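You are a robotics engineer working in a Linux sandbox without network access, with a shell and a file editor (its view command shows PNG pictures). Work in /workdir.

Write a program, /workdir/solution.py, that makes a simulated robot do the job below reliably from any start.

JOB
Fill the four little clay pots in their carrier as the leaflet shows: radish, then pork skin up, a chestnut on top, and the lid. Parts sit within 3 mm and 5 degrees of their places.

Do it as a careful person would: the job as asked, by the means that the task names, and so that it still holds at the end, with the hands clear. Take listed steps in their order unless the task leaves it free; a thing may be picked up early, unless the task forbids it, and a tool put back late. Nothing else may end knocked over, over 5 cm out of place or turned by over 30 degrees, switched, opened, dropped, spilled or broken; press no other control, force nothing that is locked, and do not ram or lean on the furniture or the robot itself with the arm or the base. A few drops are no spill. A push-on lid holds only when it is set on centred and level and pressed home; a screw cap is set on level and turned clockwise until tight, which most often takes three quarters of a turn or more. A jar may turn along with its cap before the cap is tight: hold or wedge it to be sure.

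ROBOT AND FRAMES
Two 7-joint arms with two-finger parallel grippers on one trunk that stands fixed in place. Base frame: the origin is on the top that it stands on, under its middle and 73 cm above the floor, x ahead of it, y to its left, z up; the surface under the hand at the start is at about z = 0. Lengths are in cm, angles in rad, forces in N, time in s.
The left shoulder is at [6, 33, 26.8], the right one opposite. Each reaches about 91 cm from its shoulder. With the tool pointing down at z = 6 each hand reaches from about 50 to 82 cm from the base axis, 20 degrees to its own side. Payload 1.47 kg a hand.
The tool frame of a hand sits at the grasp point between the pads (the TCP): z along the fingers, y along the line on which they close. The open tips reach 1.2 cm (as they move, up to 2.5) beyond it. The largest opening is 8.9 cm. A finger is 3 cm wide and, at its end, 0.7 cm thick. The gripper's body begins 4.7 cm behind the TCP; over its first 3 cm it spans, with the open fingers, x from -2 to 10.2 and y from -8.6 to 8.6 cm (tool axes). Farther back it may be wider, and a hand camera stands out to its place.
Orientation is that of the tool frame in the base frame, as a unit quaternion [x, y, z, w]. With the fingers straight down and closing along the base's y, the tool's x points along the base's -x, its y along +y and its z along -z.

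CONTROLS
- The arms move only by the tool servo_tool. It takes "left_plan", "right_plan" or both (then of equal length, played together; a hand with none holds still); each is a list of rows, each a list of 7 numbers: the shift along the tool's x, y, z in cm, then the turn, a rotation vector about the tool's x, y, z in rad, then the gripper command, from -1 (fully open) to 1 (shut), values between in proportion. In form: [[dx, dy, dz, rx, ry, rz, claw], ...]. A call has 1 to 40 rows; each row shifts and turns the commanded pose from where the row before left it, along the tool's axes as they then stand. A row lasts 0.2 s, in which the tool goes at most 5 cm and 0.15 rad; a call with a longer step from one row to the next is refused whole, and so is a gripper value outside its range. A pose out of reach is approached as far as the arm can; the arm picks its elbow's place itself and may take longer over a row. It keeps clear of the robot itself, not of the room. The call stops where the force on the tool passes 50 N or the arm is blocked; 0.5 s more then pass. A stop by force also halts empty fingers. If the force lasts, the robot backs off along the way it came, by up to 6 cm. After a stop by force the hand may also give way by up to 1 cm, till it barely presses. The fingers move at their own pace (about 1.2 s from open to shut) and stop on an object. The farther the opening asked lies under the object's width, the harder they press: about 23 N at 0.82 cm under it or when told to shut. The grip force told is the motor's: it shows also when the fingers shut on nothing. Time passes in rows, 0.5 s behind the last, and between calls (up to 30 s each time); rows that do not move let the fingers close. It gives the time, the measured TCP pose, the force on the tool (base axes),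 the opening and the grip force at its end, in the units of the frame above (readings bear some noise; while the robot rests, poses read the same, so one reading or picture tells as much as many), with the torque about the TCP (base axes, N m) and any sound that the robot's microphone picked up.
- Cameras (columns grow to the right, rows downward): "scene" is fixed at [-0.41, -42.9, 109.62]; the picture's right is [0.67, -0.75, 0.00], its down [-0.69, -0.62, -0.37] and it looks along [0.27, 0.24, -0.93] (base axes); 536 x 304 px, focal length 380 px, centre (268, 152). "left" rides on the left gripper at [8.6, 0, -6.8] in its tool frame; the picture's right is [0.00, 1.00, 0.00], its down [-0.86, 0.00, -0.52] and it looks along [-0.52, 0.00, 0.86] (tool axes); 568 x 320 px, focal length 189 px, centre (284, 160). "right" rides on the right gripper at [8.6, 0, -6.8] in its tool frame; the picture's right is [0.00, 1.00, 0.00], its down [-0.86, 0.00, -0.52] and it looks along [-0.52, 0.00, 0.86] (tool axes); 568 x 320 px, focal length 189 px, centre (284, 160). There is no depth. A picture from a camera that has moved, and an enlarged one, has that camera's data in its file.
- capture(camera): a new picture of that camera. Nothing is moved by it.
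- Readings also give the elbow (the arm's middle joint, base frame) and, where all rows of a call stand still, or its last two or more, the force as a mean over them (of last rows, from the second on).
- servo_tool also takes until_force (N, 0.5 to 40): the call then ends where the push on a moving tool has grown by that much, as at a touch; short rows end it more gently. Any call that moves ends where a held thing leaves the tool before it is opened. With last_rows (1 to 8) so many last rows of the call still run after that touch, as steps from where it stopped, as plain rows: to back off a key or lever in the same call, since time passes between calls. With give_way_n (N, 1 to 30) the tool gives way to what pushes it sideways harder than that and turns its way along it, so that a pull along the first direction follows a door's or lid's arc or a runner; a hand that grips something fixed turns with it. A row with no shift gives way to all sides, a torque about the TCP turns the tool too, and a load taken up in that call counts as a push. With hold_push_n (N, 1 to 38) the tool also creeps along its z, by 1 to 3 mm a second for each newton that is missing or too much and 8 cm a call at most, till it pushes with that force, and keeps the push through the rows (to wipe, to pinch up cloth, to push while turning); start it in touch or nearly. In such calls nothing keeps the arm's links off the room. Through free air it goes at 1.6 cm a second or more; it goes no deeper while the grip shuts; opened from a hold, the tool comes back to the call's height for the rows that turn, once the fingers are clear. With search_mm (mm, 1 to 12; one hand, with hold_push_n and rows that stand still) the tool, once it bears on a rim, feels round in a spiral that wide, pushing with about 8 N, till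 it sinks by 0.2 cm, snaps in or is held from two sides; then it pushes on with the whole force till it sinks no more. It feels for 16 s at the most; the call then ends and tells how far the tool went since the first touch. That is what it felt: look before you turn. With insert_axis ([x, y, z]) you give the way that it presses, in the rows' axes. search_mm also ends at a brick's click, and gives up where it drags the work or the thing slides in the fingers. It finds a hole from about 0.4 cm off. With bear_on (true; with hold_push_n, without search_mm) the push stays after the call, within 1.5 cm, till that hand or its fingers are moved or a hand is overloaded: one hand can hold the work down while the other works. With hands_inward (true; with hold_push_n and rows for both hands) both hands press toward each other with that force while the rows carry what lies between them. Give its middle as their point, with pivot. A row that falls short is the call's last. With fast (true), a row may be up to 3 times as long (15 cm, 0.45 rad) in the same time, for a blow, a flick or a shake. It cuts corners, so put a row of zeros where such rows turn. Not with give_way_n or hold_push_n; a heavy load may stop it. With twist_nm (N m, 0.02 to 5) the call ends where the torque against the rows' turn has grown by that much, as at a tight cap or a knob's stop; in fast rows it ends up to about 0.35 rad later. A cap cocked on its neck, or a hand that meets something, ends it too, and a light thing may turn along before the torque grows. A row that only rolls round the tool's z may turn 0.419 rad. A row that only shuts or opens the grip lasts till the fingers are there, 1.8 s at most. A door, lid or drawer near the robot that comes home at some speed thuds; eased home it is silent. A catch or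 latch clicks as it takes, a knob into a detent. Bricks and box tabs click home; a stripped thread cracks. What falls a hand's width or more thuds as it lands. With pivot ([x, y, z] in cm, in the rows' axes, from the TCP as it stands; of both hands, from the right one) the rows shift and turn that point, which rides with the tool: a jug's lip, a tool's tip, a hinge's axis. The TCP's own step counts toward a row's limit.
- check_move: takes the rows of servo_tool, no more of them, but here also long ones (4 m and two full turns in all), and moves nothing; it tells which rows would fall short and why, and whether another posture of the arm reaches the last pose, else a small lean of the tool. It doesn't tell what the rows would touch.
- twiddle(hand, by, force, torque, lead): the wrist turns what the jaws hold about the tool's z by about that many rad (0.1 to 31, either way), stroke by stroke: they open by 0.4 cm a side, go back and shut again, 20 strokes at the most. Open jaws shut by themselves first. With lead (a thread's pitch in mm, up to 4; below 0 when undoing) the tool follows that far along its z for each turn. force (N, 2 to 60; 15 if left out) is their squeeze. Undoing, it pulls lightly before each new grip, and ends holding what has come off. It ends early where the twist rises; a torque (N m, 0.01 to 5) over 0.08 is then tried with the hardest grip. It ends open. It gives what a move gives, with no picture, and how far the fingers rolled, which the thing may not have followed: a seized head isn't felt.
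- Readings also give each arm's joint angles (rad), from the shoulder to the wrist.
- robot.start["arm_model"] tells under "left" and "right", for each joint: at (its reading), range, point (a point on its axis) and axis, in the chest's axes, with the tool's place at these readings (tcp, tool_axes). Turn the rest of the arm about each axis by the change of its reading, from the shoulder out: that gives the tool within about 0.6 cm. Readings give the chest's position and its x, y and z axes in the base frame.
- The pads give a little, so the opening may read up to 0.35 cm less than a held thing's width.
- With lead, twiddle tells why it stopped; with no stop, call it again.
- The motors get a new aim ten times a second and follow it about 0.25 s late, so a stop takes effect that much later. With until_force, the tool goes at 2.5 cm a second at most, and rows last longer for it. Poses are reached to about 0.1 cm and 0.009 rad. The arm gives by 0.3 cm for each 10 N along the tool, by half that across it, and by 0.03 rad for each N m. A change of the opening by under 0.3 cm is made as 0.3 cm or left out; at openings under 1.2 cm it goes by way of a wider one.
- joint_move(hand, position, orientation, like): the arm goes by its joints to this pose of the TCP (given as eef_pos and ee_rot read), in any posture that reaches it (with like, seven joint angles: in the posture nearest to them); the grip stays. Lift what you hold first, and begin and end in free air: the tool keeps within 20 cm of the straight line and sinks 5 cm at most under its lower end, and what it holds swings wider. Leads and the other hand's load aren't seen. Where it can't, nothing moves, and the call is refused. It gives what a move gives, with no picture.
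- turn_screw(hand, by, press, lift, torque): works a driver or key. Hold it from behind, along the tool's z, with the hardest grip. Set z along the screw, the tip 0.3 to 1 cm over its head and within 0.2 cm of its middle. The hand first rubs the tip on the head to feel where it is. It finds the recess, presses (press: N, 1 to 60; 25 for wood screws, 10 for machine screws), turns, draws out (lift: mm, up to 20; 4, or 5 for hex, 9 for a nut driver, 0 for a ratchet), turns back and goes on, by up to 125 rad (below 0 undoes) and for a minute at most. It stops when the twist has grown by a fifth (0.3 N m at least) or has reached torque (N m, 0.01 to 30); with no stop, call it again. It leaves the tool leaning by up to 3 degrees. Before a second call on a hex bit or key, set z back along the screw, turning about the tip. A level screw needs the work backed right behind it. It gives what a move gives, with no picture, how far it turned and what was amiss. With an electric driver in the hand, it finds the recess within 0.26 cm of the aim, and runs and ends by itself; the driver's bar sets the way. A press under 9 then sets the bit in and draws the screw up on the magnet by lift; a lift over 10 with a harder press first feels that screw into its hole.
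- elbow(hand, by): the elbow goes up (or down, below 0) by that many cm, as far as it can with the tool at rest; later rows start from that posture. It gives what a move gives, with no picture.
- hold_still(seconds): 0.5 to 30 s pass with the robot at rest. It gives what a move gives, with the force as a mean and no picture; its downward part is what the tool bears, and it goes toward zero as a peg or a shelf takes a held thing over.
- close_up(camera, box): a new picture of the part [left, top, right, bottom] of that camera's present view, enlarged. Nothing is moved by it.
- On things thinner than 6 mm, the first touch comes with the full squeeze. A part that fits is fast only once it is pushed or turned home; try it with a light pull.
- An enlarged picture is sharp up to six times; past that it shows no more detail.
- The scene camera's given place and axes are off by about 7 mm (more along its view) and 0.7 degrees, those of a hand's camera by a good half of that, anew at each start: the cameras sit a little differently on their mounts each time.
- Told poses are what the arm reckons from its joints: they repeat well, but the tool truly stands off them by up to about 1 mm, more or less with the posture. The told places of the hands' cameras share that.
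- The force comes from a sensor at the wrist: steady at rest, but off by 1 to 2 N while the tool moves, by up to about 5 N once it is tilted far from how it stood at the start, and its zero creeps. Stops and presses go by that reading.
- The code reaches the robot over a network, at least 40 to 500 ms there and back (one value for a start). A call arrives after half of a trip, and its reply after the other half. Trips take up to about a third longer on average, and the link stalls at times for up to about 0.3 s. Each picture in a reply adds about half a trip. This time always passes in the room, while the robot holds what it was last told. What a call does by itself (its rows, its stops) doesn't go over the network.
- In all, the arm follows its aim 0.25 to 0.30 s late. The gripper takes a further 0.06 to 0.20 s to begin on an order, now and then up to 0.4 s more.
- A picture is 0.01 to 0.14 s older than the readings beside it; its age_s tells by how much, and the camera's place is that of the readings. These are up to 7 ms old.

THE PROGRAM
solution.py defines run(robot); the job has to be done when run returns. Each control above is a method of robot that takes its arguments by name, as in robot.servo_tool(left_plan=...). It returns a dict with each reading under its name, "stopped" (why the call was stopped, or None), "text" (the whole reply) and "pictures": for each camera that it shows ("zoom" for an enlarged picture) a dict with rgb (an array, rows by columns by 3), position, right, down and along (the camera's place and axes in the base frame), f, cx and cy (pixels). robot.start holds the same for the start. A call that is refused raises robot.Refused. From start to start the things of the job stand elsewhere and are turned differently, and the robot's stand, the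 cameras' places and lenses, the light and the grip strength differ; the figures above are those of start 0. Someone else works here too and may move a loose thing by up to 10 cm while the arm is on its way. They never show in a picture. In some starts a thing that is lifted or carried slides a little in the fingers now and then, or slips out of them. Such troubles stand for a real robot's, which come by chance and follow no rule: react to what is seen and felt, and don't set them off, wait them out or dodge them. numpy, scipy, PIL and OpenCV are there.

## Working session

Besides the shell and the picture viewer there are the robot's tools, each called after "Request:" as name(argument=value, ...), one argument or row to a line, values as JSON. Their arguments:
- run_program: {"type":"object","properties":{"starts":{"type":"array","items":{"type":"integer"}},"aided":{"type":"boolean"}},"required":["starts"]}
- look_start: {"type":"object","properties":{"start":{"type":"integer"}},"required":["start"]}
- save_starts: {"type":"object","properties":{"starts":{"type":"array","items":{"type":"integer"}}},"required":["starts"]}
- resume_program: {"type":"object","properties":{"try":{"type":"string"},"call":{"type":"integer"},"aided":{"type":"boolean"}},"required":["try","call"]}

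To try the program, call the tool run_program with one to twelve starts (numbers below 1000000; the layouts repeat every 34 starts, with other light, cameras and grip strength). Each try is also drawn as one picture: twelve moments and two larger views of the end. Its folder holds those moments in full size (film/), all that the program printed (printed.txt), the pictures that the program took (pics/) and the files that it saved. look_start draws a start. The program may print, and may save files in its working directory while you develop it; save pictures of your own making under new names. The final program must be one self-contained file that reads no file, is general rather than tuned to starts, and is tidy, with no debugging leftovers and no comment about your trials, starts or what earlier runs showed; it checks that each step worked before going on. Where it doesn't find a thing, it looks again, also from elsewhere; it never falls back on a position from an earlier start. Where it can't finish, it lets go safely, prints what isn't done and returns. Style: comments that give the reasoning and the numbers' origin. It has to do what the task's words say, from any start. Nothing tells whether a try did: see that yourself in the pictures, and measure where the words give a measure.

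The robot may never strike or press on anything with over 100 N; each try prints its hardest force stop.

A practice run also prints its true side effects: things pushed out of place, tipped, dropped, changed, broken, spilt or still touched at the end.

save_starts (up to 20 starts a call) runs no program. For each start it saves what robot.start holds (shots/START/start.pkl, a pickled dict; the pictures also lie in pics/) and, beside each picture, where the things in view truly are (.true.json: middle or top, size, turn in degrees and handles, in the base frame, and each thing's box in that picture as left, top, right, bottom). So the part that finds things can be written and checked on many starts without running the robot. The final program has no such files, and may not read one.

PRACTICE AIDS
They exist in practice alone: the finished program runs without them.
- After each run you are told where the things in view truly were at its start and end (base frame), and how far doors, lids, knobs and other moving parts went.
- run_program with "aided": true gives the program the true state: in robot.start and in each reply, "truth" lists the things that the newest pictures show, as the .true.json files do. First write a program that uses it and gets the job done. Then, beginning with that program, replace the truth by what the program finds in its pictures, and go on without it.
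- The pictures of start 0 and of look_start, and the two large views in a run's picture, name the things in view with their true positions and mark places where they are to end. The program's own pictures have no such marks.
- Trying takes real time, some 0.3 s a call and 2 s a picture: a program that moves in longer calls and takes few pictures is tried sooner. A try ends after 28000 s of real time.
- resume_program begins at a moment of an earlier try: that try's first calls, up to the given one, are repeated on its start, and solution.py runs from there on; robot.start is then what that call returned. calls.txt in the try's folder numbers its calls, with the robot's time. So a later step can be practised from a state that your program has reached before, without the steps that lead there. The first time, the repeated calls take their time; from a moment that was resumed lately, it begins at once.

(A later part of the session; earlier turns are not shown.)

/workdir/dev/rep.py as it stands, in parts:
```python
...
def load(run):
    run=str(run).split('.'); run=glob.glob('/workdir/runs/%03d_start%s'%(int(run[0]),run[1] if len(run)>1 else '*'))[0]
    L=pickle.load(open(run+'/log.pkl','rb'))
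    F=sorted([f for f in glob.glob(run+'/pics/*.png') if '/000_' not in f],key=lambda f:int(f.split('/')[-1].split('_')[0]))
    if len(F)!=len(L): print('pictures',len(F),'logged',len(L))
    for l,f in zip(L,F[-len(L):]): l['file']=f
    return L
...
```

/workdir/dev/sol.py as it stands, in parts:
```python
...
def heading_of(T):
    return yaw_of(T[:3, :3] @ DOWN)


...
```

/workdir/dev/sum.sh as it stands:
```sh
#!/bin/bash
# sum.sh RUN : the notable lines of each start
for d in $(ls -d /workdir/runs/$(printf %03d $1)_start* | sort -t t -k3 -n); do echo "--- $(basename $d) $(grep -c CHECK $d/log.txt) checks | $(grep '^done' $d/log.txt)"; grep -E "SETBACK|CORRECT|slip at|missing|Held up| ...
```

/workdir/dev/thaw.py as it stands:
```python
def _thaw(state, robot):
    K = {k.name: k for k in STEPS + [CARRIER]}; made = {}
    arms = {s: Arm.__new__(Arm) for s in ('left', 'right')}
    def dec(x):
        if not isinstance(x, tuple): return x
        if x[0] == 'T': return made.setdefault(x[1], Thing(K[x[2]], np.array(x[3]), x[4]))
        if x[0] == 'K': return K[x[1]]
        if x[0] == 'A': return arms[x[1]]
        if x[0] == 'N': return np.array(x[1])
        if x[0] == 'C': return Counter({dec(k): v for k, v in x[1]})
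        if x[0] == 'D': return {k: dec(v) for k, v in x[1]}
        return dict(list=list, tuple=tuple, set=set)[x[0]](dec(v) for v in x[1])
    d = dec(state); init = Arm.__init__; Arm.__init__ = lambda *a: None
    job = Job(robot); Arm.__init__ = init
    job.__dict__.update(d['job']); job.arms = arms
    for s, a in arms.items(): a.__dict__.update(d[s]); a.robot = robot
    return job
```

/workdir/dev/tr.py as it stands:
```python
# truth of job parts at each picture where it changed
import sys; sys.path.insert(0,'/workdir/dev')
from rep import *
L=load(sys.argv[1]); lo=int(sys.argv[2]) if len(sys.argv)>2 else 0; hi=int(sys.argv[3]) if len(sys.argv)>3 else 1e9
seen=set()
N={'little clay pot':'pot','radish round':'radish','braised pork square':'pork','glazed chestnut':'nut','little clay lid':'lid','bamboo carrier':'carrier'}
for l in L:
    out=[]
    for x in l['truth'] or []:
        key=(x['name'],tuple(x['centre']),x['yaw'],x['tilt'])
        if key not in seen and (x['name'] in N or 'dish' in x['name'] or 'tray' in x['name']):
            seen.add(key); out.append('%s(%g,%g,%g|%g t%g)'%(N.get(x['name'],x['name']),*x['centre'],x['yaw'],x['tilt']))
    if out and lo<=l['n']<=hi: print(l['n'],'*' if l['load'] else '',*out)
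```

Request:
run_program(
  starts=[24,25,26,27,28,29,30,31,32,33],
  aided=true,
)

```text
start 24: the program ran to its end; ended at 1016 s after 614 calls; force stops 0; side effects: none; picture: runs/031_start24/film.png
truly, at the start (base frame, cm): bamboo carrier middle [30.1, -10.1, 1.0], turned -96.0 degrees; little clay pot middle [21.3, 8.6, 3.1], turned -7.0 degrees; radish round middle [48.0, 23.3, 1.3], turned -90.0 degrees; braised pork square middle [48.4, -9.2, 1.8], turned -86.0 degrees; glazed chestnut middle [25.0, -49.3, 1.4], turned -86.0 degrees; little clay lid middle [16.6, -27.4, 1.9], turned 91.0 degrees; radish round middle [48.0, 16.1, 1.3], turned -90.0 degrees; braised pork square middle [48.4, -15.8, 1.8], turned -96.0 degrees; glazed chestnut middle [31.0, -49.0, 1.4], turned -36.0 degrees; little clay lid middle [61.8, -39.7, 1.9], turned 51.0 degrees; little clay pot middle [36.3, 11.8, 3.1], turned -3.0 degrees; radish round middle [48.0, 8.9, 1.3], turned -90.0 degrees; braised pork square middle [48.3, -22.4, 1.8], turned -88.0 degrees; glazed chestnut middle [36.9, -48.5, 1.4], turned 14.0 degrees; little clay lid middle [27.9, -32.2, 1.9], turned -69.0 degrees; little clay pot middle [31.2, 25.0, 3.1], turned -128.0 degrees
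truly, at the end (base frame, cm): bamboo carrier middle [30.1, -10.1, 1.0], turned -96.0 degrees; little clay pot middle [34.8, -16.0, 4.1], turned 84.0 degrees; radish round middle [35.9, -5.7, 2.4], turned -132.0 degrees; braised pork square middle [24.4, -14.8, 4.4], turned -96.0 degrees; little clay lid middle [35.9, -5.6, 8.5], turned 108.0 degrees; little clay pot middle [35.9, -5.6, 4.1], turned -97.0 degrees; radish round middle [25.6, -4.4, 2.4], turned -130.0 degrees; braised pork square middle [25.6, -4.4, 4.4], turned -6.0 degrees; little clay lid middle [24.4, -14.9, 8.5], turned 102.0 degrees; little clay pot middle [24.3, -14.8, 4.1], turned -97.0 degrees; braised pork square middle [35.9, -5.6, 4.4], turned -96.0 degrees; glazed chestnut middle [35.9, -5.6, 6.6], turned -98.0 degrees; little clay lid middle [25.6, -4.4, 8.5], turned -16.0 degrees; little clay pot middle [25.6, -4.4, 4.1], turned -96.0 degrees; braised pork square middle [34.8, -15.8, 4.4], turned -97.0 degrees; little clay lid middle [34.9, -15.9, 8.5], turned 75.0 degrees
done [5, 5, 5, 5] time 1016.2 | real 1303 s

start 25: the program ran to its end; ended at 1154 s after 600 calls; force stops 0; side effects: none; picture: runs/031_start25/film.png
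truly, at the start (base frame, cm): bamboo carrier middle [31.7, -10.8, 1.0], turned -88.0 degrees; radish round middle [48.0, 23.3, 1.3], turned -90.0 degrees; braised pork square middle [49.1, -8.1, 1.8], turned -87.0 degrees; glazed chestnut middle [19.2, -53.1, 1.4], turned -86.0 degrees; little clay lid middle [24.9, -28.6, 1.9], turned -75.0 degrees; radish round middle [48.0, 16.1, 1.3], turned -90.0 degrees; braised pork square middle [49.0, -14.7, 1.8], turned -97.0 degrees; glazed chestnut middle [25.1, -52.8, 1.4], turned -36.0 degrees; little clay lid middle [20.9, -42.0, 1.9], turned -95.0 degrees; little clay pot middle [36.4, 7.6, 3.1], turned 3.0 degrees; radish round middle [48.0, 8.9, 1.3], turned -90.0 degrees; braised pork square middle [48.9, -21.3, 1.8], turned -89.0 degrees; glazed chestnut middle [31.1, -52.3, 1.4], turned 14.0 degrees; little clay lid middle [38.7, -32.4, 1.9], turned -85.0 degrees; little clay pot middle [27.8, 24.0, 3.1], turned 11.0 degrees; radish round middle [48.0, 1.7, 1.3], turned -90.0 degrees
truly, at the end (base frame, cm): bamboo carrier middle [31.7, -10.8, 1.0], turned -88.0 degrees; little clay pot middle [37.1, -15.9, 4.1], turned -88.0 degrees; radish round middle [36.6, -5.4, 2.4], turned -129.0 degrees; braised pork square middle [26.8, -16.3, 4.4], turned -88.0 degrees; little clay lid middle [36.7, -5.4, 8.5], turned -30.0 degrees; little clay pot middle [36.7, -5.4, 4.1], turned 92.0 degrees; radish round middle [26.3, -5.8, 2.4], turned -130.0 degrees; braised pork square middle [26.3, -5.7, 4.4], turned -88.0 degrees; little clay lid middle [37.0, -15.9, 8.5], turned -24.0 degrees; little clay pot middle [26.7, -16.2, 4.1], turned -88.0 degrees; radish round middle [37.2, -15.8, 2.4], turned -114.0 degrees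; braised pork square middle [36.8, -5.5, 4.4], turned -88.0 degrees; little clay lid middle [26.4, -5.7, 8.5], turned -33.0 degrees; little clay pot middle [26.3, -5.7, 4.1], turned -88.0 degrees; radish round middle [26.7, -16.2, 2.4], turned -118.0 degrees; little clay lid middle [26.8, -16.1, 8.5], turned -70.0 degrees
done [5, 5, 5, 5] time 1154.0 | real 1448 s

start 26: the program ran to its end; ended at 2177 s after 1391 calls; force stops 0; side effects: none; picture: runs/031_start26/film.png
truly, at the start (base frame, cm): bamboo carrier middle [24.2, -19.2, 1.0], turned -87.0 degrees; little clay pot middle [15.3, -1.5, 3.1], turned -10.0 degrees; radish round middle [43.0, 13.3, 1.3], turned -90.0 degrees; braised pork square middle [44.3, -19.6, 1.8], turned -86.0 degrees; glazed chestnut middle [29.9, -57.6, 1.4], turned -86.0 degrees; little clay lid middle [17.7, -36.8, 1.9], turned -103.0 degrees; little clay pot middle [10.3, 10.9, 3.1], turned 77.0 degrees; radish round middle [43.0, 6.1, 1.3], turned -90.0 degrees; braised pork square middle [44.3, -26.2, 1.8], turned -96.0 degrees; glazed chestnut middle [35.8, -57.3, 1.4], turned -36.0 degrees; little clay pot middle [31.5, 0.7, 3.1], turned 0.0 degrees; radish round middle [43.0, -1.1, 1.3], turned -90.0 degrees; braised pork square middle [44.3, -32.8, 1.8], turned -88.0 degrees; glazed chestnut middle [41.8, -56.8, 1.4], turned 14.0 degrees; little clay lid middle [17.7, -68.5, 1.9], turned 147.0 degrees; little clay pot middle [29.8, 14.5, 3.1], turned -48.0 degrees
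truly, at the end (base frame, cm): bamboo carrier middle [24.2, -19.2, 1.0], turned -87.0 degrees; little clay pot middle [29.7, -24.2, 4.1], turned -87.0 degrees; radish round middle [19.3, -24.6, 2.4], turned -78.0 degrees; braised pork square middle [18.7, -14.3, 4.4], turned -87.0 degrees; glazed chestnut middle [29.9, -57.6, 1.4], turned -86.0 degrees; little clay lid middle [17.7, -36.8, 1.9], turned -103.0 degrees; little clay pot middle [29.1, -13.8, 4.1], turned 93.0 degrees; braised pork square middle [44.3, -26.2, 1.8], turned -96.0 degrees; glazed chestnut middle [35.8, -57.3, 1.4], turned -36.0 degrees; little clay lid middle [17.5, -50.4, 1.9], turned -20.0 degrees; little clay pot middle [19.2, -24.7, 4.1], turned 93.0 degrees; radish round middle [29.7, -24.1, 2.4], turned -120.0 degrees; braised pork square middle [44.3, -32.8, 1.8], turned -88.0 degrees; glazed chestnut middle [41.8, -56.8, 1.4], turned 14.0 degrees; little clay lid middle [17.7, -68.5, 1.9], turned 147.0 degrees; little clay pot middle [18.7, -14.3, 4.1], turned -87.0 degrees
done [2, 2, 3, 3] time 2177.0 | real 2544 s

start 27: the program ran to its end; ended at 805 s after 616 calls; force stops 0; side effects: none; picture: runs/031_start27/film.png
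truly, at the start (base frame, cm): bamboo carrier middle [25.6, -4.2, 1.0], turned -91.0 degrees; little clay pot middle [13.5, 12.6, 3.1], turned -6.0 degrees; radish round middle [43.0, 28.3, 1.3], turned -90.0 degrees; braised pork square middle [44.3, -4.6, 1.8], turned -86.0 degrees; glazed chestnut middle [20.9, -44.6, 1.4], turned -90.0 degrees; little clay pot middle [17.4, 24.2, 3.1], turned -88.0 degrees; radish round middle [43.0, 21.1, 1.3], turned -90.0 degrees; braised pork square middle [44.3, -11.2, 1.8], turned -96.0 degrees; glazed chestnut middle [26.9, -44.7, 1.4], turned -40.0 degrees; little clay lid middle [3.0, -44.3, 1.9], turned 155.0 degrees; little clay pot middle [29.5, 13.3, 3.1], turned -5.0 degrees; radish round middle [43.0, 13.9, 1.3], turned -90.0 degrees; braised pork square middle [44.3, -17.8, 1.8], turned -88.0 degrees; glazed chestnut middle [32.9, -44.6, 1.4], turned 10.0 degrees; little clay lid middle [33.0, -32.2, 1.9], turned -104.0 degrees; little clay pot middle [31.8, 27.2, 3.1], turned -2.0 degrees
truly, at the end (base frame, cm): bamboo carrier middle [25.6, -4.2, 1.0], turned -91.0 degrees; little clay pot middle [30.7, -9.6, 4.1], turned 89.0 degrees; radish round middle [43.0, 28.3, 1.3], turned -90.0 degrees; braised pork square middle [44.3, -4.6, 1.8], turned -86.0 degrees; glazed chestnut middle [20.9, -44.6, 1.4], turned -90.0 degrees; little clay lid middle [10.8, -22.2, 1.9], turned -75.0 degrees; little clay pot middle [20.3, -9.3, 4.1], turned -88.0 degrees; radish round middle [43.0, 21.1, 1.3], turned -90.0 degrees; braised pork square middle [44.3, -11.2, 1.8], turned -96.0 degrees; glazed chestnut middle [26.9, -44.7, 1.4], turned -40.0 degrees; little clay lid middle [3.0, -44.3, 1.9], turned 155.0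 degrees; little clay pot middle [28.1, 13.4, 4.2], turned 10.0 degrees; radish round middle [43.0, 13.9, 1.3], turned -90.0 degrees; braised pork square middle [44.3, -17.8, 1.8], turned -88.0 degrees; glazed chestnut middle [32.9, -44.6, 1.4], turned 10.0 degrees; little clay lid middle [33.0, -32.2, 1.9], turned -104.0 degrees
done [1, 1, 0, 1] time 804.5 | real 1021 s

start 28: the program ran to its end; ended at 873 s after 612 calls; force stops 0; side effects: none; picture: runs/031_start28/film.png
truly, at the start (base frame, cm): bamboo carrier middle [25.8, -15.2, 1.0], turned -81.0 degrees; little clay pot middle [18.5, 6.1, 3.1], turned -2.0 degrees; radish round middle [43.0, 18.3, 1.3], turned -90.0 degrees; braised pork square middle [43.6, -20.2, 1.8], turned -87.0 degrees; glazed chestnut middle [20.9, -54.6, 1.4], turned -90.0 degrees; little clay lid middle [17.9, -36.8, 1.9], turned -79.0 degrees; little clay pot middle [11.5, 18.7, 3.1], turned -35.0 degrees; radish round middle [43.0, 11.1, 1.3], turned -90.0 degrees; braised pork square middle [43.6, -26.8, 1.8], turned -97.0 degrees; glazed chestnut middle [26.9, -54.7, 1.4], turned -40.0 degrees; little clay lid middle [16.2, -66.3, 1.9], turned -158.0 degrees; little clay pot middle [31.9, 2.5, 3.1], turned 1.0 degrees; radish round middle [43.0, 3.9, 1.3], turned -90.0 degrees; braised pork square middle [43.5, -33.4, 1.8], turned -89.0 degrees; glazed chestnut middle [32.8, -54.6, 1.4], turned 10.0 degrees; little clay lid middle [31.5, -33.4, 1.9], turned -88.0 degrees
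truly, at the end (base frame, cm): bamboo carrier middle [25.8, -15.2, 1.0], turned -81.0 degrees; little clay pot middle [19.8, -10.9, 4.1], turned -81.0 degrees; radish round middle [30.1, -9.4, 2.4], turned -130.0 degrees; braised pork square middle [19.8, -10.9, 4.4], turned -81.0 degrees; little clay lid middle [30.0, -9.2, 8.5], turned -14.0 degrees; little clay pot middle [30.0, -9.3, 4.1], turned 99.0 degrees; radish round middle [31.6, -19.5, 2.4], turned -125.0 degrees; braised pork square middle [21.4, -21.2, 4.4], turned -81.0 degrees; little clay lid middle [21.5, -21.2, 8.5], turned -48.0 degrees; little clay pot middle [21.5, -21.3, 4.1], turned -81.0 degrees; radish round middle [19.8, -10.9, 2.4], turned -124.0 degrees; little clay lid middle [19.9, -11.0, 8.5], turned -29.0 degrees; little clay pot middle [31.7, -19.5, 4.1], turned 99.0 degrees; little clay lid middle [31.7, -19.4, 8.5], turned -56.0 degrees; red cake box inner wall middle [15.3, -77.2, 0.2], turned to 0.0 degrees (shut 90.0, open 0.0); red cake box wall top middle [15.3, -79.9, 0.2], turned to -0.0 degrees (shut 90.0, open 0.0)
truly, parts that move: red cake box inner wall turns from 90 (shut) to 0 (open) degrees: 0 at the start, 0 to 0 on the way, 0 at the end; red cake box wall top turns from 90 (shut) to 0 (open) degrees: -0 at the start, -0 to -0 on the way, -0 at the end
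done [5, 5, 5, 5] time 872.9 | real 1179 s

start 29: the program ran to its end; ended at 1108 s after 698 calls; force stops 0; side effects: none; picture: runs/031_start29/film.png
truly, at the start (base frame, cm): bamboo carrier middle [26.2, -19.6, 1.0], turned -85.0 degrees; radish round middle [43.0, 13.3, 1.3], turned -90.0 degrees; braised pork square middle [42.8, -17.4, 1.8], turned -86.0 degrees; glazed chestnut middle [27.4, -59.4, 1.4], turned -93.0 degrees; little clay lid middle [19.8, -39.1, 1.9], turned -88.0 degrees; little clay pot middle [15.5, 13.5, 3.1], turned -103.0 degrees; radish round middle [43.0, 6.1, 1.3], turned -90.0 degrees; braised pork square middle [42.8, -24.0, 1.8], turned -96.0 degrees; glazed chestnut middle [33.3, -59.8, 1.4], turned -43.0 degrees; little clay lid middle [16.2, -52.5, 1.9], turned -67.0 degrees; little clay pot middle [32.3, -1.3, 3.1], turned 0.0 degrees; radish round middle [43.0, -1.1, 1.3], turned -90.0 degrees; braised pork square middle [42.8, -30.6, 1.8], turned -88.0 degrees; glazed chestnut middle [39.3, -60.0, 1.4], turned 7.0 degrees; little clay lid middle [33.1, -39.4, 1.9], turned -91.0 degrees; little clay pot middle [29.4, 13.5, 3.1], turned -1.0 degrees
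truly, at the end (base frame, cm): bamboo carrier middle [26.2, -19.6, 1.0], turned -85.0 degrees; little clay pot middle [31.9, -24.2, 4.1], turned 95.0 degrees; radish round middle [31.0, -14.0, 2.4], turned -124.0 degrees; braised pork square middle [20.4, -14.9, 4.4], turned -86.0 degrees; little clay lid middle [30.9, -13.9, 8.5], turned -38.0 degrees; little clay pot middle [30.9, -13.9, 4.1], turned -86.0 degrees; radish round middle [31.8, -24.3, 2.4], turned -122.0 degrees; braised pork square middle [21.7, -25.2, 4.4], turned -85.0 degrees; little clay lid middle [31.9, -24.2, 8.5], turned 14.0 degrees; little clay pot middle [21.5, -25.2, 4.1], turned -85.0 degrees; radish round middle [20.5, -15.0, 2.4], turned -119.0 degrees; little clay pot middle [20.5, -14.8, 4.1], turned -85.0 degrees; little clay lid middle [21.6, -25.1, 8.5], turned -30.0 degrees; red cake box inner wall middle [15.3, -82.2, 0.2], turned to 0.0 degrees (shut 90.0, open 0.0); red cake box wall top middle [15.3, -84.9, 0.2], turned to -0.0 degrees (shut 90.0, open 0.0); red cake box front wall middle [15.3, -87.7, 0.2], turned to -0.0 degrees (shut 90.0, open 0.0)
truly, parts that move: red cake box inner wall turns from 90 (shut) to 0 (open) degrees: 0 at the start, 0 to 0 on the way, 0 at the end; red cake box wall top turns from 90 (shut) to 0 (open) degrees: -0 at the start, -0 to -0 on the way, -0 at the end; red cake box front wall turns from 90 (shut) to 0 (open) degrees: -0 at the start, -0 to -0 on the way, -0 at the end
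done [5, 5, 5, 5] time 1107.9 | real 1480 s

start 30: the program ran to its end; ended at 1193 s after 885 calls; force stops 0; side effects: none; picture: runs/031_start30/film.png
truly, at the start (base frame, cm): bamboo carrier middle [28.5, -4.4, 1.0], turned -94.0 degrees; little clay pot middle [23.8, 14.1, 3.1], turned -20.0 degrees; radish round middle [48.0, 28.3, 1.3], turned -90.0 degrees; braised pork square middle [48.4, -5.7, 1.8], turned -89.0 degrees; glazed chestnut middle [20.3, -51.0, 1.4], turned -76.0 degrees; little clay lid middle [23.2, -30.6, 1.9], turned -59.0 degrees; radish round middle [48.0, 21.1, 1.3], turned -90.0 degrees; braised pork square middle [48.1, -12.3, 1.8], turned -99.0 degrees; glazed chestnut middle [26.1, -49.6, 1.4], turned -26.0 degrees; little clay lid middle [57.7, -40.2, 1.9], turned -83.0 degrees; little clay pot middle [36.9, 13.3, 3.1], turned 0.0 degrees; radish round middle [48.0, 13.9, 1.3], turned -90.0 degrees; braised pork square middle [47.8, -18.9, 1.8], turned -91.0 degrees; glazed chestnut middle [31.9, -48.1, 1.4], turned 24.0 degrees; little clay lid middle [35.7, -22.2, 1.9], turned -86.0 degrees; little clay pot middle [36.8, 27.1, 3.1], turned 106.0 degrees
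truly, at the end (base frame, cm): bamboo carrier middle [28.5, -4.4, 1.0], turned -94.0 degrees; little clay pot middle [33.4, -10.0, 4.1], turned 86.0 degrees; radish round middle [33.9, 0.5, 2.4], turned -135.0 degrees; braised pork square middle [33.4, -9.9, 4.4], turned -93.0 degrees; glazed chestnut middle [20.3, -51.0, 1.4], turned -76.0 degrees; little clay lid middle [23.2, -30.6, 1.9], turned -59.0 degrees; little clay pot middle [33.9, 0.6, 4.1], turned -93.0 degrees; braised pork square middle [23.5, 1.1, 4.4], turned -4.0 degrees; glazed chestnut middle [22.8, -9.2, 6.6], turned -93.0 degrees; little clay lid middle [57.7, -40.2, 1.9], turned -83.0 degrees; little clay pot middle [23.0, -9.3, 4.1], turned -94.0 degrees; braised pork square middle [23.0, -9.2, 4.4], turned -4.0 degrees; glazed chestnut middle [33.9, 0.6, 6.6], turned -97.0 degrees; little clay lid middle [35.7, -22.2, 1.9], turned -86.0 degrees; little clay pot middle [23.6, 1.1, 4.1], turned 87.0 degrees; braised pork square middle [34.0, 0.6, 4.4], turned -93.0 degrees
done [3, 4, 4, 4] time 1192.6 | real 1560 s

start 31: the program ran to its end; ended at 1028 s after 641 calls; force stops 0; side effects: none; picture: runs/031_start31/film.png
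truly, at the start (base frame, cm): bamboo carrier middle [30.5, -19.7, 1.0], turned -89.0 degrees; radish round middle [48.0, 13.3, 1.3], turned -90.0 degrees; braised pork square middle [48.3, -19.3, 1.8], turned -86.0 degrees; glazed chestnut middle [19.4, -64.9, 1.4], turned -80.0 degrees; little clay lid middle [21.4, -38.3, 1.9], turned -82.0 degrees; little clay pot middle [13.8, 16.2, 3.1], turned 19.0 degrees; radish round middle [48.0, 6.1, 1.3], turned -90.0 degrees; braised pork square middle [48.4, -25.9, 1.8], turned -96.0 degrees; glazed chestnut middle [25.2, -63.9, 1.4], turned -30.0 degrees; little clay lid middle [32.9, -51.1, 1.9], turned -97.0 degrees; little clay pot middle [36.6, -1.0, 3.1], turned 7.0 degrees; radish round middle [48.0, -1.1, 1.3], turned -90.0 degrees; braised pork square middle [48.4, -32.5, 1.8], turned -88.0 degrees; glazed chestnut middle [31.1, -62.7, 1.4], turned 20.0 degrees; little clay lid middle [36.1, -38.7, 1.9], turned -93.0 degrees; little clay pot middle [37.4, 13.7, 3.1], turned 7.0 degrees
truly, at the end (base frame, cm): bamboo carrier middle [30.5, -19.7, 1.0], turned -89.0 degrees; little clay pot middle [35.7, -24.7, 4.1], turned 93.0 degrees; radish round middle [35.5, -14.6, 2.4], turned -126.0 degrees; braised pork square middle [25.4, -25.0, 4.4], turned -89.0 degrees; little clay lid middle [35.5, -14.4, 8.5], turned -17.0 degrees; little clay pot middle [35.5, -14.4, 4.1], turned 89.0 degrees; radish round middle [25.1, -14.7, 2.4], turned -123.0 degrees; little clay lid middle [35.8, -24.8, 8.5], turned -48.0 degrees; little clay pot middle [25.4, -25.0, 4.1], turned 91.0 degrees; radish round middle [35.7, -24.8, 2.4], turned -114.0 degrees; little clay lid middle [25.2, -14.7, 8.5], turned -39.0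 degrees; little clay pot middle [25.2, -14.7, 4.1], turned -89.0 degrees; radish round middle [25.4, -25.2, 2.4], turned -120.0 degrees; little clay lid middle [25.4, -25.0, 8.5], turned 63.0 degrees; chestnut dish middle [28.1, -63.2, 0.6], turned -80.0 degrees; red cake box inner wall middle [20.3, -82.2, 0.2], turned to 0.0 degrees (shut 90.0, open 0.0)
truly, parts that move: red cake box inner wall turns from 90 (shut) to 0 (open) degrees: 0 at the start, 0 to 0 on the way, 0 at the end
done [5, 5, 5, 5] time 1027.4 | real 1348 s

start 32: the program ran to its end; ended at 1196 s after 702 calls; force stops 0; side effects: none; picture: runs/031_start32/film.png
truly, at the start (base frame, cm): bamboo carrier middle [29.8, -10.9, 1.0], turned -89.0 degrees; little clay pot middle [25.0, 8.1, 3.1], turned 14.0 degrees; radish round middle [48.0, 23.3, 1.3], turned -90.0 degrees; braised pork square middle [49.3, -9.6, 1.8], turned -86.0 degrees; glazed chestnut middle [29.0, -51.6, 1.4], turned -99.0 degrees; little clay lid middle [26.9, -27.8, 1.9], turned -89.0 degrees; little clay pot middle [11.1, 19.9, 3.1], turned 64.0 degrees; radish round middle [48.0, 16.1, 1.3], turned -90.0 degrees; braised pork square middle [49.3, -16.2, 1.8], turned -96.0 degrees; glazed chestnut middle [34.9, -52.6, 1.4], turned -49.0 degrees; little clay lid middle [30.3, -41.1, 1.9], turned -11.0 degrees; little clay pot middle [37.8, 9.4, 3.1], turned -3.0 degrees; radish round middle [48.0, 8.9, 1.3], turned -90.0 degrees; braised pork square middle [49.3, -22.8, 1.8], turned -88.0 degrees; glazed chestnut middle [40.8, -53.5, 1.4], turned 1.0 degrees; little clay lid middle [39.7, -27.6, 1.9], turned -90.0 degrees
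truly, at the end (base frame, cm): bamboo carrier middle [29.8, -10.9, 1.0], turned -89.0 degrees; little clay pot middle [35.0, -16.1, 4.1], turned 91.0 degrees; radish round middle [34.8, -5.7, 2.4], turned -133.0 degrees; braised pork square middle [24.5, -16.3, 4.4], turned -89.0 degrees; little clay lid middle [34.9, -5.7, 8.5], turned -60.0 degrees; little clay pot middle [34.8, -5.7, 4.1], turned 93.0 degrees; radish round middle [24.5, -6.0, 2.4], turned -134.0 degrees; little clay lid middle [24.6, -16.3, 8.5], turned 54.0 degrees; little clay pot middle [24.6, -16.3, 4.1], turned -89.0 degrees; radish round middle [35.0, -16.2, 2.4], turned -118.0 degrees; little clay lid middle [24.5, -6.0, 8.5], turned -43.0 degrees; little clay pot middle [24.4, -6.0, 4.1], turned -87.0 degrees; radish round middle [24.6, -16.2, 2.4], turned -125.0 degrees; little clay lid middle [35.0, -16.2, 8.5], turned -151.0 degrees; red cake box inner wall middle [20.3, -72.2, 0.2], turned to 0.0 degrees (shut 90.0, open 0.0); red cake box wall top middle [20.3, -74.9, 0.2], turned to -0.0 degrees (shut 90.0, open 0.0)
truly, parts that move: red cake box inner wall turns from 90 (shut) to 0 (open) degrees: 0 at the start, 0 to 0 on the way, 0 at the end; red cake box wall top turns from 90 (shut) to 0 (open) degrees: -0 at the start, -0 to -0 on the way, -0 at the end
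done [5, 5, 5, 5] time 1195.5 | real 1487 s

start 33: the program ran to its end; ended at 1826 s after 1275 calls; force stops 0; side effects: ck bezel1 was pushed out of place; picture: runs/031_start33/film.png
truly, at the start (base frame, cm): bamboo carrier middle [30.4, -9.4, 1.0], turned -85.0 degrees; little clay pot middle [25.3, 8.5, 3.1], turned -10.0 degrees; radish round middle [48.0, 23.3, 1.3], turned -90.0 degrees; braised pork square middle [47.9, -9.9, 1.8], turned -88.0 degrees; glazed chestnut middle [32.0, -55.8, 1.4], turned -69.0 degrees; little clay lid middle [18.8, -26.9, 1.9], turned -96.0 degrees; radish round middle [48.0, 16.1, 1.3], turned -90.0 degrees; braised pork square middle [47.6, -16.5, 1.8], turned -98.0 degrees; glazed chestnut middle [37.5, -53.7, 1.4], turned -19.0 degrees; little clay lid middle [18.3, -40.0, 1.9], turned -153.0 degrees; little clay pot middle [37.2, 10.0, 3.1], turned -1.0 degrees; radish round middle [48.0, 8.9, 1.3], turned -90.0 degrees; braised pork square middle [47.4, -23.1, 1.8], turned -90.0 degrees; glazed chestnut middle [43.1, -51.5, 1.4], turned 31.0 degrees; little clay lid middle [35.2, -29.1, 1.9], turned -88.0 degrees; little clay pot middle [33.4, 25.1, 3.1], turned 155.0 degrees
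truly, at the end (base frame, cm): bamboo carrier middle [30.4, -9.4, 1.0], turned -85.0 degrees; little clay pot middle [36.1, -14.3, 4.1], turned 95.0 degrees; radish round middle [24.8, -4.7, 2.4], turned -142.0 degrees; braised pork square middle [24.7, -4.7, 4.4], turned -85.0 degrees; glazed chestnut middle [32.0, -55.8, 1.4], turned -69.0 degrees; little clay lid middle [18.8, -26.9, 1.9], turned -96.0 degrees; little clay pot middle [35.1, -3.9, 4.1], turned 95.0 degrees; radish round middle [25.8, -15.1, 2.4], turned -135.0 degrees; braised pork square middle [48.0, -16.5, 1.8], turned -95.0 degrees; glazed chestnut middle [37.5, -53.7, 1.4], turned -19.0 degrees; little clay lid middle [18.3, -40.0, 1.9], turned -153.0 degrees; little clay pot middle [25.8, -15.1, 4.1], turned -85.0 degrees; radish round middle [36.0, -14.3, 2.4], turned 135.0 degrees; braised pork square middle [25.7, -15.0, 4.4], turned -85.0 degrees; glazed chestnut middle [43.1, -51.5, 1.4], turned 31.0 degrees; little clay lid middle [35.2, -29.1, 1.9], turned -88.0 degrees
done [2, 3, 3, 3] time 1826.2 | real 2194 s
```

```bash
cd /workdir; dev/sum.sh 31 14 | cut -c1-140
```

```text
--- 031_start24 0 checks | done [5, 5, 5, 5] time 1016.2
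stays 0.94
stays 0.86
stays 0.87
stays 0.71
placed pot(24.65,-14.61,1.01|-96 t0 s0.72) shift 0.24 yaw 0.4 CORRECT
stays 0.75
stays 0.84
stays 0.67
stays 0.71
stays 0.63
stays 0.63
stays 0.78
stays 0.64
stays 0.76
--- 031_start25 0 checks | done [5, 5, 5, 5] time 1154.0
stays 0.94
stays 0.88
stays 0.88
stays 0.79
stays 0.83
stays 0.85
stays 0.72
stays 0.75
stays 0.72
stays 0.71
stays 0.77
stays 0.71
stays 0.77
stays 0.76
--- 031_start26 199 checks | done [2, 2, 3, 3] time 2177.0
stays 0.90
stays 0.85
stays 0.84
SETBACK 125 Trying again: found no way to bring the pot to its place
stays 0.85
stays 0.82
stays 0.77
stays 0.86
stays 0.82
stays 0.85
stays 0.88
SETBACK 261 Trying again: found no way to bring the radish to its place
stays 0.82
SETBACK 276 Trying again: found no way to take the radish
--- 031_start27 4 checks | done [1, 1, 0, 1] time 804.5
stays 0.90
stays 0.78
SETBACK 85 Trying again: the pot met something on its way down
stays 0.84
stays 0.89
stays 0.81
stays 0.85
stays 0.74
stays 0.74
SETBACK 162 Trying again: the pot is not where it seemed to be
stays 0.74
SETBACK 174 Trying again: the pot is not where it seemed to be
stays 0.72
stays 0.83
--- 031_start28 0 checks | done [5, 5, 5, 5] time 872.9
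stays 0.93
stays 0.77
stays 0.96
stays 0.74
stays 0.87
stays 0.80
stays 0.67
stays 0.60
stays 0.71
stays 0.69
stays 0.68
stays 0.77
stays 0.63
stays 0.72
--- 031_start29 13 checks | done [5, 5, 5, 5] time 1107.9
stays 0.91
SETBACK 88 Trying again: found no way to bring the pot to its place
stays 0.94
stays 0.85
placed pot(21.75,-25.10,1.07|-85 t0 s0.88) shift 0.25 yaw 0.3 CORRECT
stays 0.85
stays 0.79
stays 0.72
stays 0.87
stays 0.83
stays 0.77
stays 0.72
stays 0.75
stays 0.69
--- 031_start30 27 checks | done [3, 4, 4, 4] time 1192.6
stays 0.89
stays 0.72
stays 0.76
stays 0.68
stays 0.90
stays 0.84
stays 0.63
stays 0.74
stays 0.64
stays 0.65
stays 0.60
stays 0.71
stays 0.62
stays 0.73
--- 031_start31 1 checks | done [5, 5, 5, 5] time 1027.4
stays 0.92
stays 0.73
stays 0.86
stays 0.75
stays 0.79
stays 0.84
stays 0.78
stays 0.65
stays 0.59
stays 0.71
placed radish(25.25,-24.82,1.60|-88 t0 s0.99) shift 0.21 yaw 0.0 CORRECT
stays 0.61
stays 0.71
stays 0.60
--- 031_start32 0 checks | done [5, 5, 5, 5] time 1195.5
stays 0.94
stays 0.86
stays 0.84
stays 0.72
stays 0.90
stays 0.86
stays 0.75
stays 0.69
stays 0.71
stays 0.68
stays 0.75
stays 0.71
stays 0.73
stays 0.72
--- 031_start33 1 checks | done [2, 3, 3, 3] time 1826.2
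stays 0.94
stays 0.87
stays 0.87
stays 0.77
stays 0.83
stays 0.81
stays 0.80
stays 0.83
stays 0.72
slip at [ 40.2 -20.8   8.8] 4.0 0.1 stopped in row 18 (left hand): the held thing left the tool; the commanded pose is now the mea
SETBACK 189 Trying again: the radish slipped out of the fingers
stays 0.78
slip at [41.7  8.4  3.3] 4.0 0.0 stopped in row 11 (left hand): the held thing left the tool; the commanded pose is now the measur
SETBACK 217 Trying again: the radish slipped out of the fingers
```

```bash
cd /workdir; sed -i 's/|stays \[0-9\]//' dev/sum.sh; dev/sum.sh 31 22 | cut -c1-125 | uniq -f3
```

```text
--- 031_start24 0 checks | done [5, 5, 5, 5] time 1016.2
placed pot(24.65,-14.61,1.01|-96 t0 s0.72) shift 0.24 yaw 0.4 CORRECT
--- 031_start25 0 checks | done [5, 5, 5, 5] time 1154.0
--- 031_start26 199 checks | done [2, 2, 3, 3] time 2177.0
SETBACK 125 Trying again: found no way to bring the pot to its place
SETBACK 261 Trying again: found no way to bring the radish to its place
SETBACK 276 Trying again: found no way to take the radish
SETBACK 318 Trying again: found no way to bring the radish to its place
SETBACK 334 Trying again: found no way to take the radish
SETBACK 376 Trying again: found no way to bring the radish to its place
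SETBACK 392 Trying again: found no way to take the radish
SETBACK 433 Trying again: found no way to bring the radish to its place
SETBACK 449 Trying again: found no way to take the radish
SETBACK 491 Trying again: found no way to bring the radish to its place
SETBACK 508 Trying again: found no way to take the radish
SETBACK 550 Trying again: found no way to bring the radish to its place
SETBACK 566 Trying again: found no way to take the radish
SETBACK 672 Trying again: the radish is not where it seemed to be
SETBACK 802 Trying again: found no way to take the pork
SETBACK 932 Trying again: found no way to look at the pork
SETBACK 973 Trying again: the pork is not where it seemed to be
--- 031_start27 4 checks | done [1, 1, 0, 1] time 804.5
SETBACK 85 Trying again: the pot met something on its way down
SETBACK 162 Trying again: the pot is not where it seemed to be
SETBACK 262 Trying again: found no way to look at the pot
SETBACK 278 Trying again: the pot is not where it seemed to be
Not done: 1 of the 4 places still lack their pot.
Not done: 4 of the 4 places still lack their radish.
Not done: 4 of the 4 places still lack their pork.
Not done: 4 of the 4 places still lack their chestnut.
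Not done: 4 of the 4 places still lack their lid.
--- 031_start28 0 checks | done [5, 5, 5, 5] time 872.9
placed radish(29.89,-9.17,1.60|-82 t0 s0.99) shift 0.20 yaw 0.0 CORRECT
--- 031_start29 13 checks | done [5, 5, 5, 5] time 1107.9
SETBACK 88 Trying again: found no way to bring the pot to its place
placed pot(21.75,-25.10,1.07|-85 t0 s0.88) shift 0.25 yaw 0.3 CORRECT
placed radish(20.37,-14.64,1.60|-86 t0 s1.00) shift 0.23 yaw 0.0 CORRECT
placed radish(31.04,-13.82,1.60|-80 t0 s1.00) shift 0.20 yaw 0.0 CORRECT
placed pork(20.69,-14.72,3.10|-85 t0 s0.82) shift 0.21 yaw 0.3 CORRECT
placed pork(21.10,-25.20,3.10|-85 t0 s0.65) shift 0.51 yaw 0.5 CORRECT
SETBACK 410 Trying again: found no way to push the pork
--- 031_start30 27 checks | done [3, 4, 4, 4] time 1192.6
SETBACK 494 Trying again: found no way to take the chestnut
SETBACK 501 Trying again: found no way to look at the chestnut
SETBACK 528 Trying again: found no way to take the chestnut
SETBACK 564 Trying again: the chestnut is not where it seemed to be
SETBACK 821 Trying again: found no way to look at the chestnut
SETBACK 852 Trying again: the chestnut is not where it seemed to be
Not done: 1 of the 4 places still lack their chestnut.
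Not done: 4 of the 4 places still lack their lid.
--- 031_start31 1 checks | done [5, 5, 5, 5] time 1027.4
placed radish(25.25,-24.82,1.60|-88 t0 s0.99) shift 0.21 yaw 0.0 CORRECT
placed chestnut(35.54,-14.37,5.70|-92 t0 s0.96) shift 0.07 yaw 3.5 CORRECT
slip at [ 29.1 -42.2   4.2] 0.0 23.0 stopped in row 11 (right hand): the held thing left the tool; the commanded pose is now 
SETBACK 577 Trying again: the lid slipped out of the fingers
--- 031_start32 0 checks | done [5, 5, 5, 5] time 1195.5
placed chestnut(34.84,-5.61,5.70|-85 t0 s0.96) shift 0.09 yaw 3.9 CORRECT
placed chestnut(24.55,-5.67,5.70|-85 t0 s0.92) shift 0.32 yaw 3.6 CORRECT
SETBACK 500 Trying again: the right arm did not get there (stopped in row 1 (right hand): the held thing left the tool; the c
placed chestnut(34.93,-16.09,5.70|-84 t0 s0.94) shift 0.17 yaw 4.7 CORRECT
--- 031_start33 1 checks | done [2, 3, 3, 3] time 1826.2
slip at [ 40.2 -20.8   8.8] 4.0 0.1 stopped in row 18 (left hand): the held thing left the tool; the commanded pose is now th
SETBACK 189 Trying again: the radish slipped out of the fingers
slip at [41.7  8.4  3.3] 4.0 0.0 stopped in row 11 (left hand): the held thing left the tool; the commanded pose is now the m
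SETBACK 217 Trying again: the radish slipped out of the fingers
slip at [18.5 -8.   9.7] 4.0 0.0 stopped in row 24 (left hand): the held thing left the tool; the commanded pose is now the m
SETBACK 240 Trying again: the radish slipped out of the fingers
SETBACK 364 Trying again: the fingers did not get hold of the radish
SETBACK 394 Trying again: the radish is not where it seemed to be
SETBACK 421 Trying again: no radish is in sight
SETBACK 505 Trying again: the radish is not where it seemed to be
SETBACK 534 Trying again: no radish is in sight
SETBACK 761 Trying again: the fingers met something on their way to the pork
SETBACK 895 Trying again: the pork is not where it seemed to be
```

```bash
cd /workdir; grep -v "^   pic\|^stays" runs/031_start26/log.txt | sed -n 14,62p | cut -c1-230; grep CHECK runs/031_start26/log.txt | sed -e 's/.*(row [0-9]*: \([^;]*\);.*/\1/' | sort | uniq -c
```

```text
   CHECK 31 left hand would fall short: row 6, 7, 8, 9, 10 (row 6: the arm would meet the other arm; short by 1.1 cm and 0.384 rad; another posture of the arm reaches the last pose)
   CHECK 32 left hand would fall short: row 18, 19, 20, 21, 22, 23, 24, 25, 26 (row 18: the arm would meet the other arm; short by 1.0 cm and 0.262 rad; no clear posture reaches the last pose from here; it does with the tool turne
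   CHECK 33 left hand would fall short: row 17, 18, 19, 20, 21, 22, 23, 24, 25, 26 (row 17: the arm would meet the other arm; short by 1.1 cm and 0.384 rad; no clear posture reaches the last pose from here; it does with the tool t
   CHECK 34 left hand would fall short: row 16, 17, 18, 19, 20, 21, 22, 23, 24, 25, 26 (row 16: the arm would meet the other arm; short by 0.8 cm and 0.297 rad; another posture of the arm reaches the last pose)
   CHECK 35 left hand would fall short: row 27, 28, 29, 30, 31, 32, 33, 34, 35 (row 27: the arm would meet the other arm; short by 2.6 cm and 0.087 rad; no clear posture reaches the last pose from here; it does with the tool turne
   CHECK 36 left hand would fall short: row 27, 28, 29, 30, 31, 32, 33, 34, 35 (row 27: the arm would meet the other arm; short by 0.7 cm and 0.035 rad; no clear posture reaches the last pose from here; it does with the tool turne
detour 2
mount left [-0.0286  0.1799  0.4888  0.0039  0.0045 -0.0017] [ 24.21 -19.27] -86.99119474916375 0.959049959049959
mount right [ 0.5897  0.0247 -0.383   0.0032  0.0052 -0.001 ] [ 24.21 -19.3 ] -86.86572315061689 0.9674355495251018
== pot 78 110.3
examine pot(15.50,-1.44,0.00|-87 t0 s0.77) pot(15.32,-1.50,0.06|-10 t0 s0.91)
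detour 1
gripped pot 7.87 25.8 at [15.25 -1.5   5.56]
held pot [ 0.02  0.04 -0.07] score 0.74
touch True [-0.06  0.04 -0.05]
placed pot(29.63,-24.24,1.01|-87 t0 s0.85) shift 0.08 yaw 0.1 
== pot 108 168.7
examine pot(31.50,0.56,0.00|-87 t0 s0.83) pot(31.45,0.63,0.02|-0 t0 s0.89)
gripped pot 7.87 25.8 at [31.49  0.65  5.57]
held pot [ 0.05  0.04 -0.05] score 0.58
   CHECK 123 left hand would fall short: row 9, 10, 11, 12 (row 9: the arm would meet the other arm; short by 3.6 cm and 0.14 rad; no clear posture reaches the last pose from here; it does with the tool turned by [0.157, 0.209, 0.
   CHECK 124 left hand would fall short: row 17, 18, 19, 20, 21 (row 17: the arm would meet the other arm; short by 0.6 cm and 0.0 rad; no clear posture reaches the last pose from here; it does with the tool turned by [0.157, 0.20
   CHECK 125 left hand would fall short: row 26, 27, 28, 29, 30 (row 26: the arm would meet the other arm; short by 0.4 cm and 0.0 rad; no clear posture reaches the last pose from here; it does with the tool turned by [0.157, 0.20
SETBACK 125 Trying again: found no way to bring the pot to its place
== pot 129 200.8
examine pot(31.44,0.60,0.00|-0 t0 s0.84) pot(31.41,0.48,0.08|-0 t0 s0.88)
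gripped pot 7.87 25.6 at [31.39  0.53  5.56]
held pot [-0.16  0.    0.04] score 0.71
touch True [-0.12 -0.02 -0.01]
placed pot(19.25,-24.76,1.09|-87 t1 s0.81) shift 0.06 yaw 0.2 
== pot 158 255.9
examine pot(10.00,11.06,0.00|-87 t0 s0.76) pot(10.28,10.95,0.10|77 t0 s0.79)
gripped pot 7.87 25.4 at [10.21 10.95  5.59]
held pot [ 0.13  0.02 -0.05] score 0.78
touch True [-0.    0.04 -0.01]
placed pot(29.09,-13.77,0.98|-87 t0 s0.84) shift 0.04 yaw 0.3 
== pot 191 322.5
   CHECK 195 left hand would fall short: row 9 (row 9: the arm would meet the robot's body; short by 2.5 cm and 0.0 rad; another posture of the arm reaches the last pose)
examine pot(30.00,14.56,0.00|-87 t0 s0.86) pot(29.75,14.41,0.06|-48 t0 s0.90)
gripped pot 7.87 25.3 at [29.72 14.43  5.59]
held pot [-0.02  0.04 -0.06] score 0.74
touch True [-0.08  0.07  0.01]
placed pot(18.58,-14.31,0.99|-87 t0 s0.89) shift 0.16 yaw 0.0 
== radish 219 365.3
pot pot(19.24,-24.74,1.09|-87 t1 s0.81) pot(19.17,-24.75,1.02|-87 t1 s0.96)
examine radish(43.00,-8.44,0.48|-87 t0 s0.91) radish(42.86,-8.33,0.48|-86 t0 s0.99)
gripped radish 4.13 11.7 at [42.83 -8.38  3.68]
held radish [-0.03  0.02  0.02] score 0.89
   CHECK 238 left hand would fall short: row 9, 10, 11, 12 (row 9: the arm would meet the other arm; short by 3.9 cm and 0.035 rad; no clear posture reaches the last pose from here; it does with the tool turned by [-0.192, 0.175, 
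    198 the arm would meet the other arm
      1 the arm would meet the robot's body
```

```bash
cd /workdir; grep -v "^   pic" runs/031_start27/log.txt | sed -n 4,24p | cut -c1-200; python3 dev/tr.py 31.27 60 200 | cut -c1-200
```

```text
mount right [ 0.2828  0.1062 -0.1088 -0.0068 -0.0006  0.0068] [25.51 -4.35] -90.70028377115008 0.9724137931034482
== pot 62 90.7
stays 0.90
examine pot(29.50,13.45,0.00|-91 t0 s0.77) pot(29.50,13.26,0.07|-5 t0 s0.81)
gripped pot 7.87 27.4 at [29.52 13.25  5.61]
held pot [ 0.04 -0.01 -0.1 ] score 0.72
stays 0.78
touch True [ 0.06 -0.13  2.22]
SETBACK 85 Trying again: the pot met something on its way down
stays 0.84
carrier anew carrier(25.56,-4.29,-0.01|-91 t0 s0.84) moved 0.03
== pot 98 146.2
stays 0.89
examine pot(13.50,12.45,0.00|-91 t0 s0.71) pot(13.60,12.62,0.07|-6 t0 s0.84)
gripped pot 7.87 27.5 at [13.55 12.58  5.59]
held pot [ 0.14 -0.01 -0.16] score 0.70
stays 0.81
touch True [-0.    0.03  0.03]
placed pot(30.73,-9.66,1.07|-91 t0 s0.79) shift 0.14 yaw 0.0 
== pot 125 182.8
stays 0.85
83 * pot(20.3,-8.7,5|101 t1)
92  pot(28.1,13.4,4.2|10 t54)
116 * pot(30.7,-9.6,6.6|89 t0)
122  pot(30.7,-9.6,4.1|89 t0)
143 * pot(20.3,-9.4,6.4|-89 t0)
149  pot(20.3,-9.3,4.1|-88 t0)
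```

```bash
cd /workdir; sed -n 76,92p runs/031_start27/calls.txt | cut -c1-250; python3 dev/rep.py 31.27 2 1 80 83 92 162; python3 - <<'E'
import sys; sys.path.insert(0,'/workdir/dev')
from rep import *
for l in load('31.27'):
    if 78<l['n']<95: print(l['n'],np.round(l['T'][:3,3],2),l['width'],np.degrees(heading_of(l['T'])))
E
```

```text
76 111.2 s check_move
77 113.6 s servo_tool
78 115.9 s servo_tool
79 117.7 s servo_tool
80 117.8 s close_up
81 118.7 s check_move
82 124.2 s servo_tool
83 124.4 s capture
84 126.2 s servo_tool
85 127.5 s servo_tool
86 127.8 s check_move
87 133.7 s servo_tool
88 135.8 s servo_tool
89 137.1 s servo_tool
90 137.4 s check_move
91 141.1 s servo_tool
92 141.2 s capture
80 [29.52 13.25  5.61] 7.87 -4.929326716362313
83 [20.3  -9.48  9.12] 7.87 89.35168126523092
92 [27.82 -4.85 28.76] 8.88 -15.227580934068484
```

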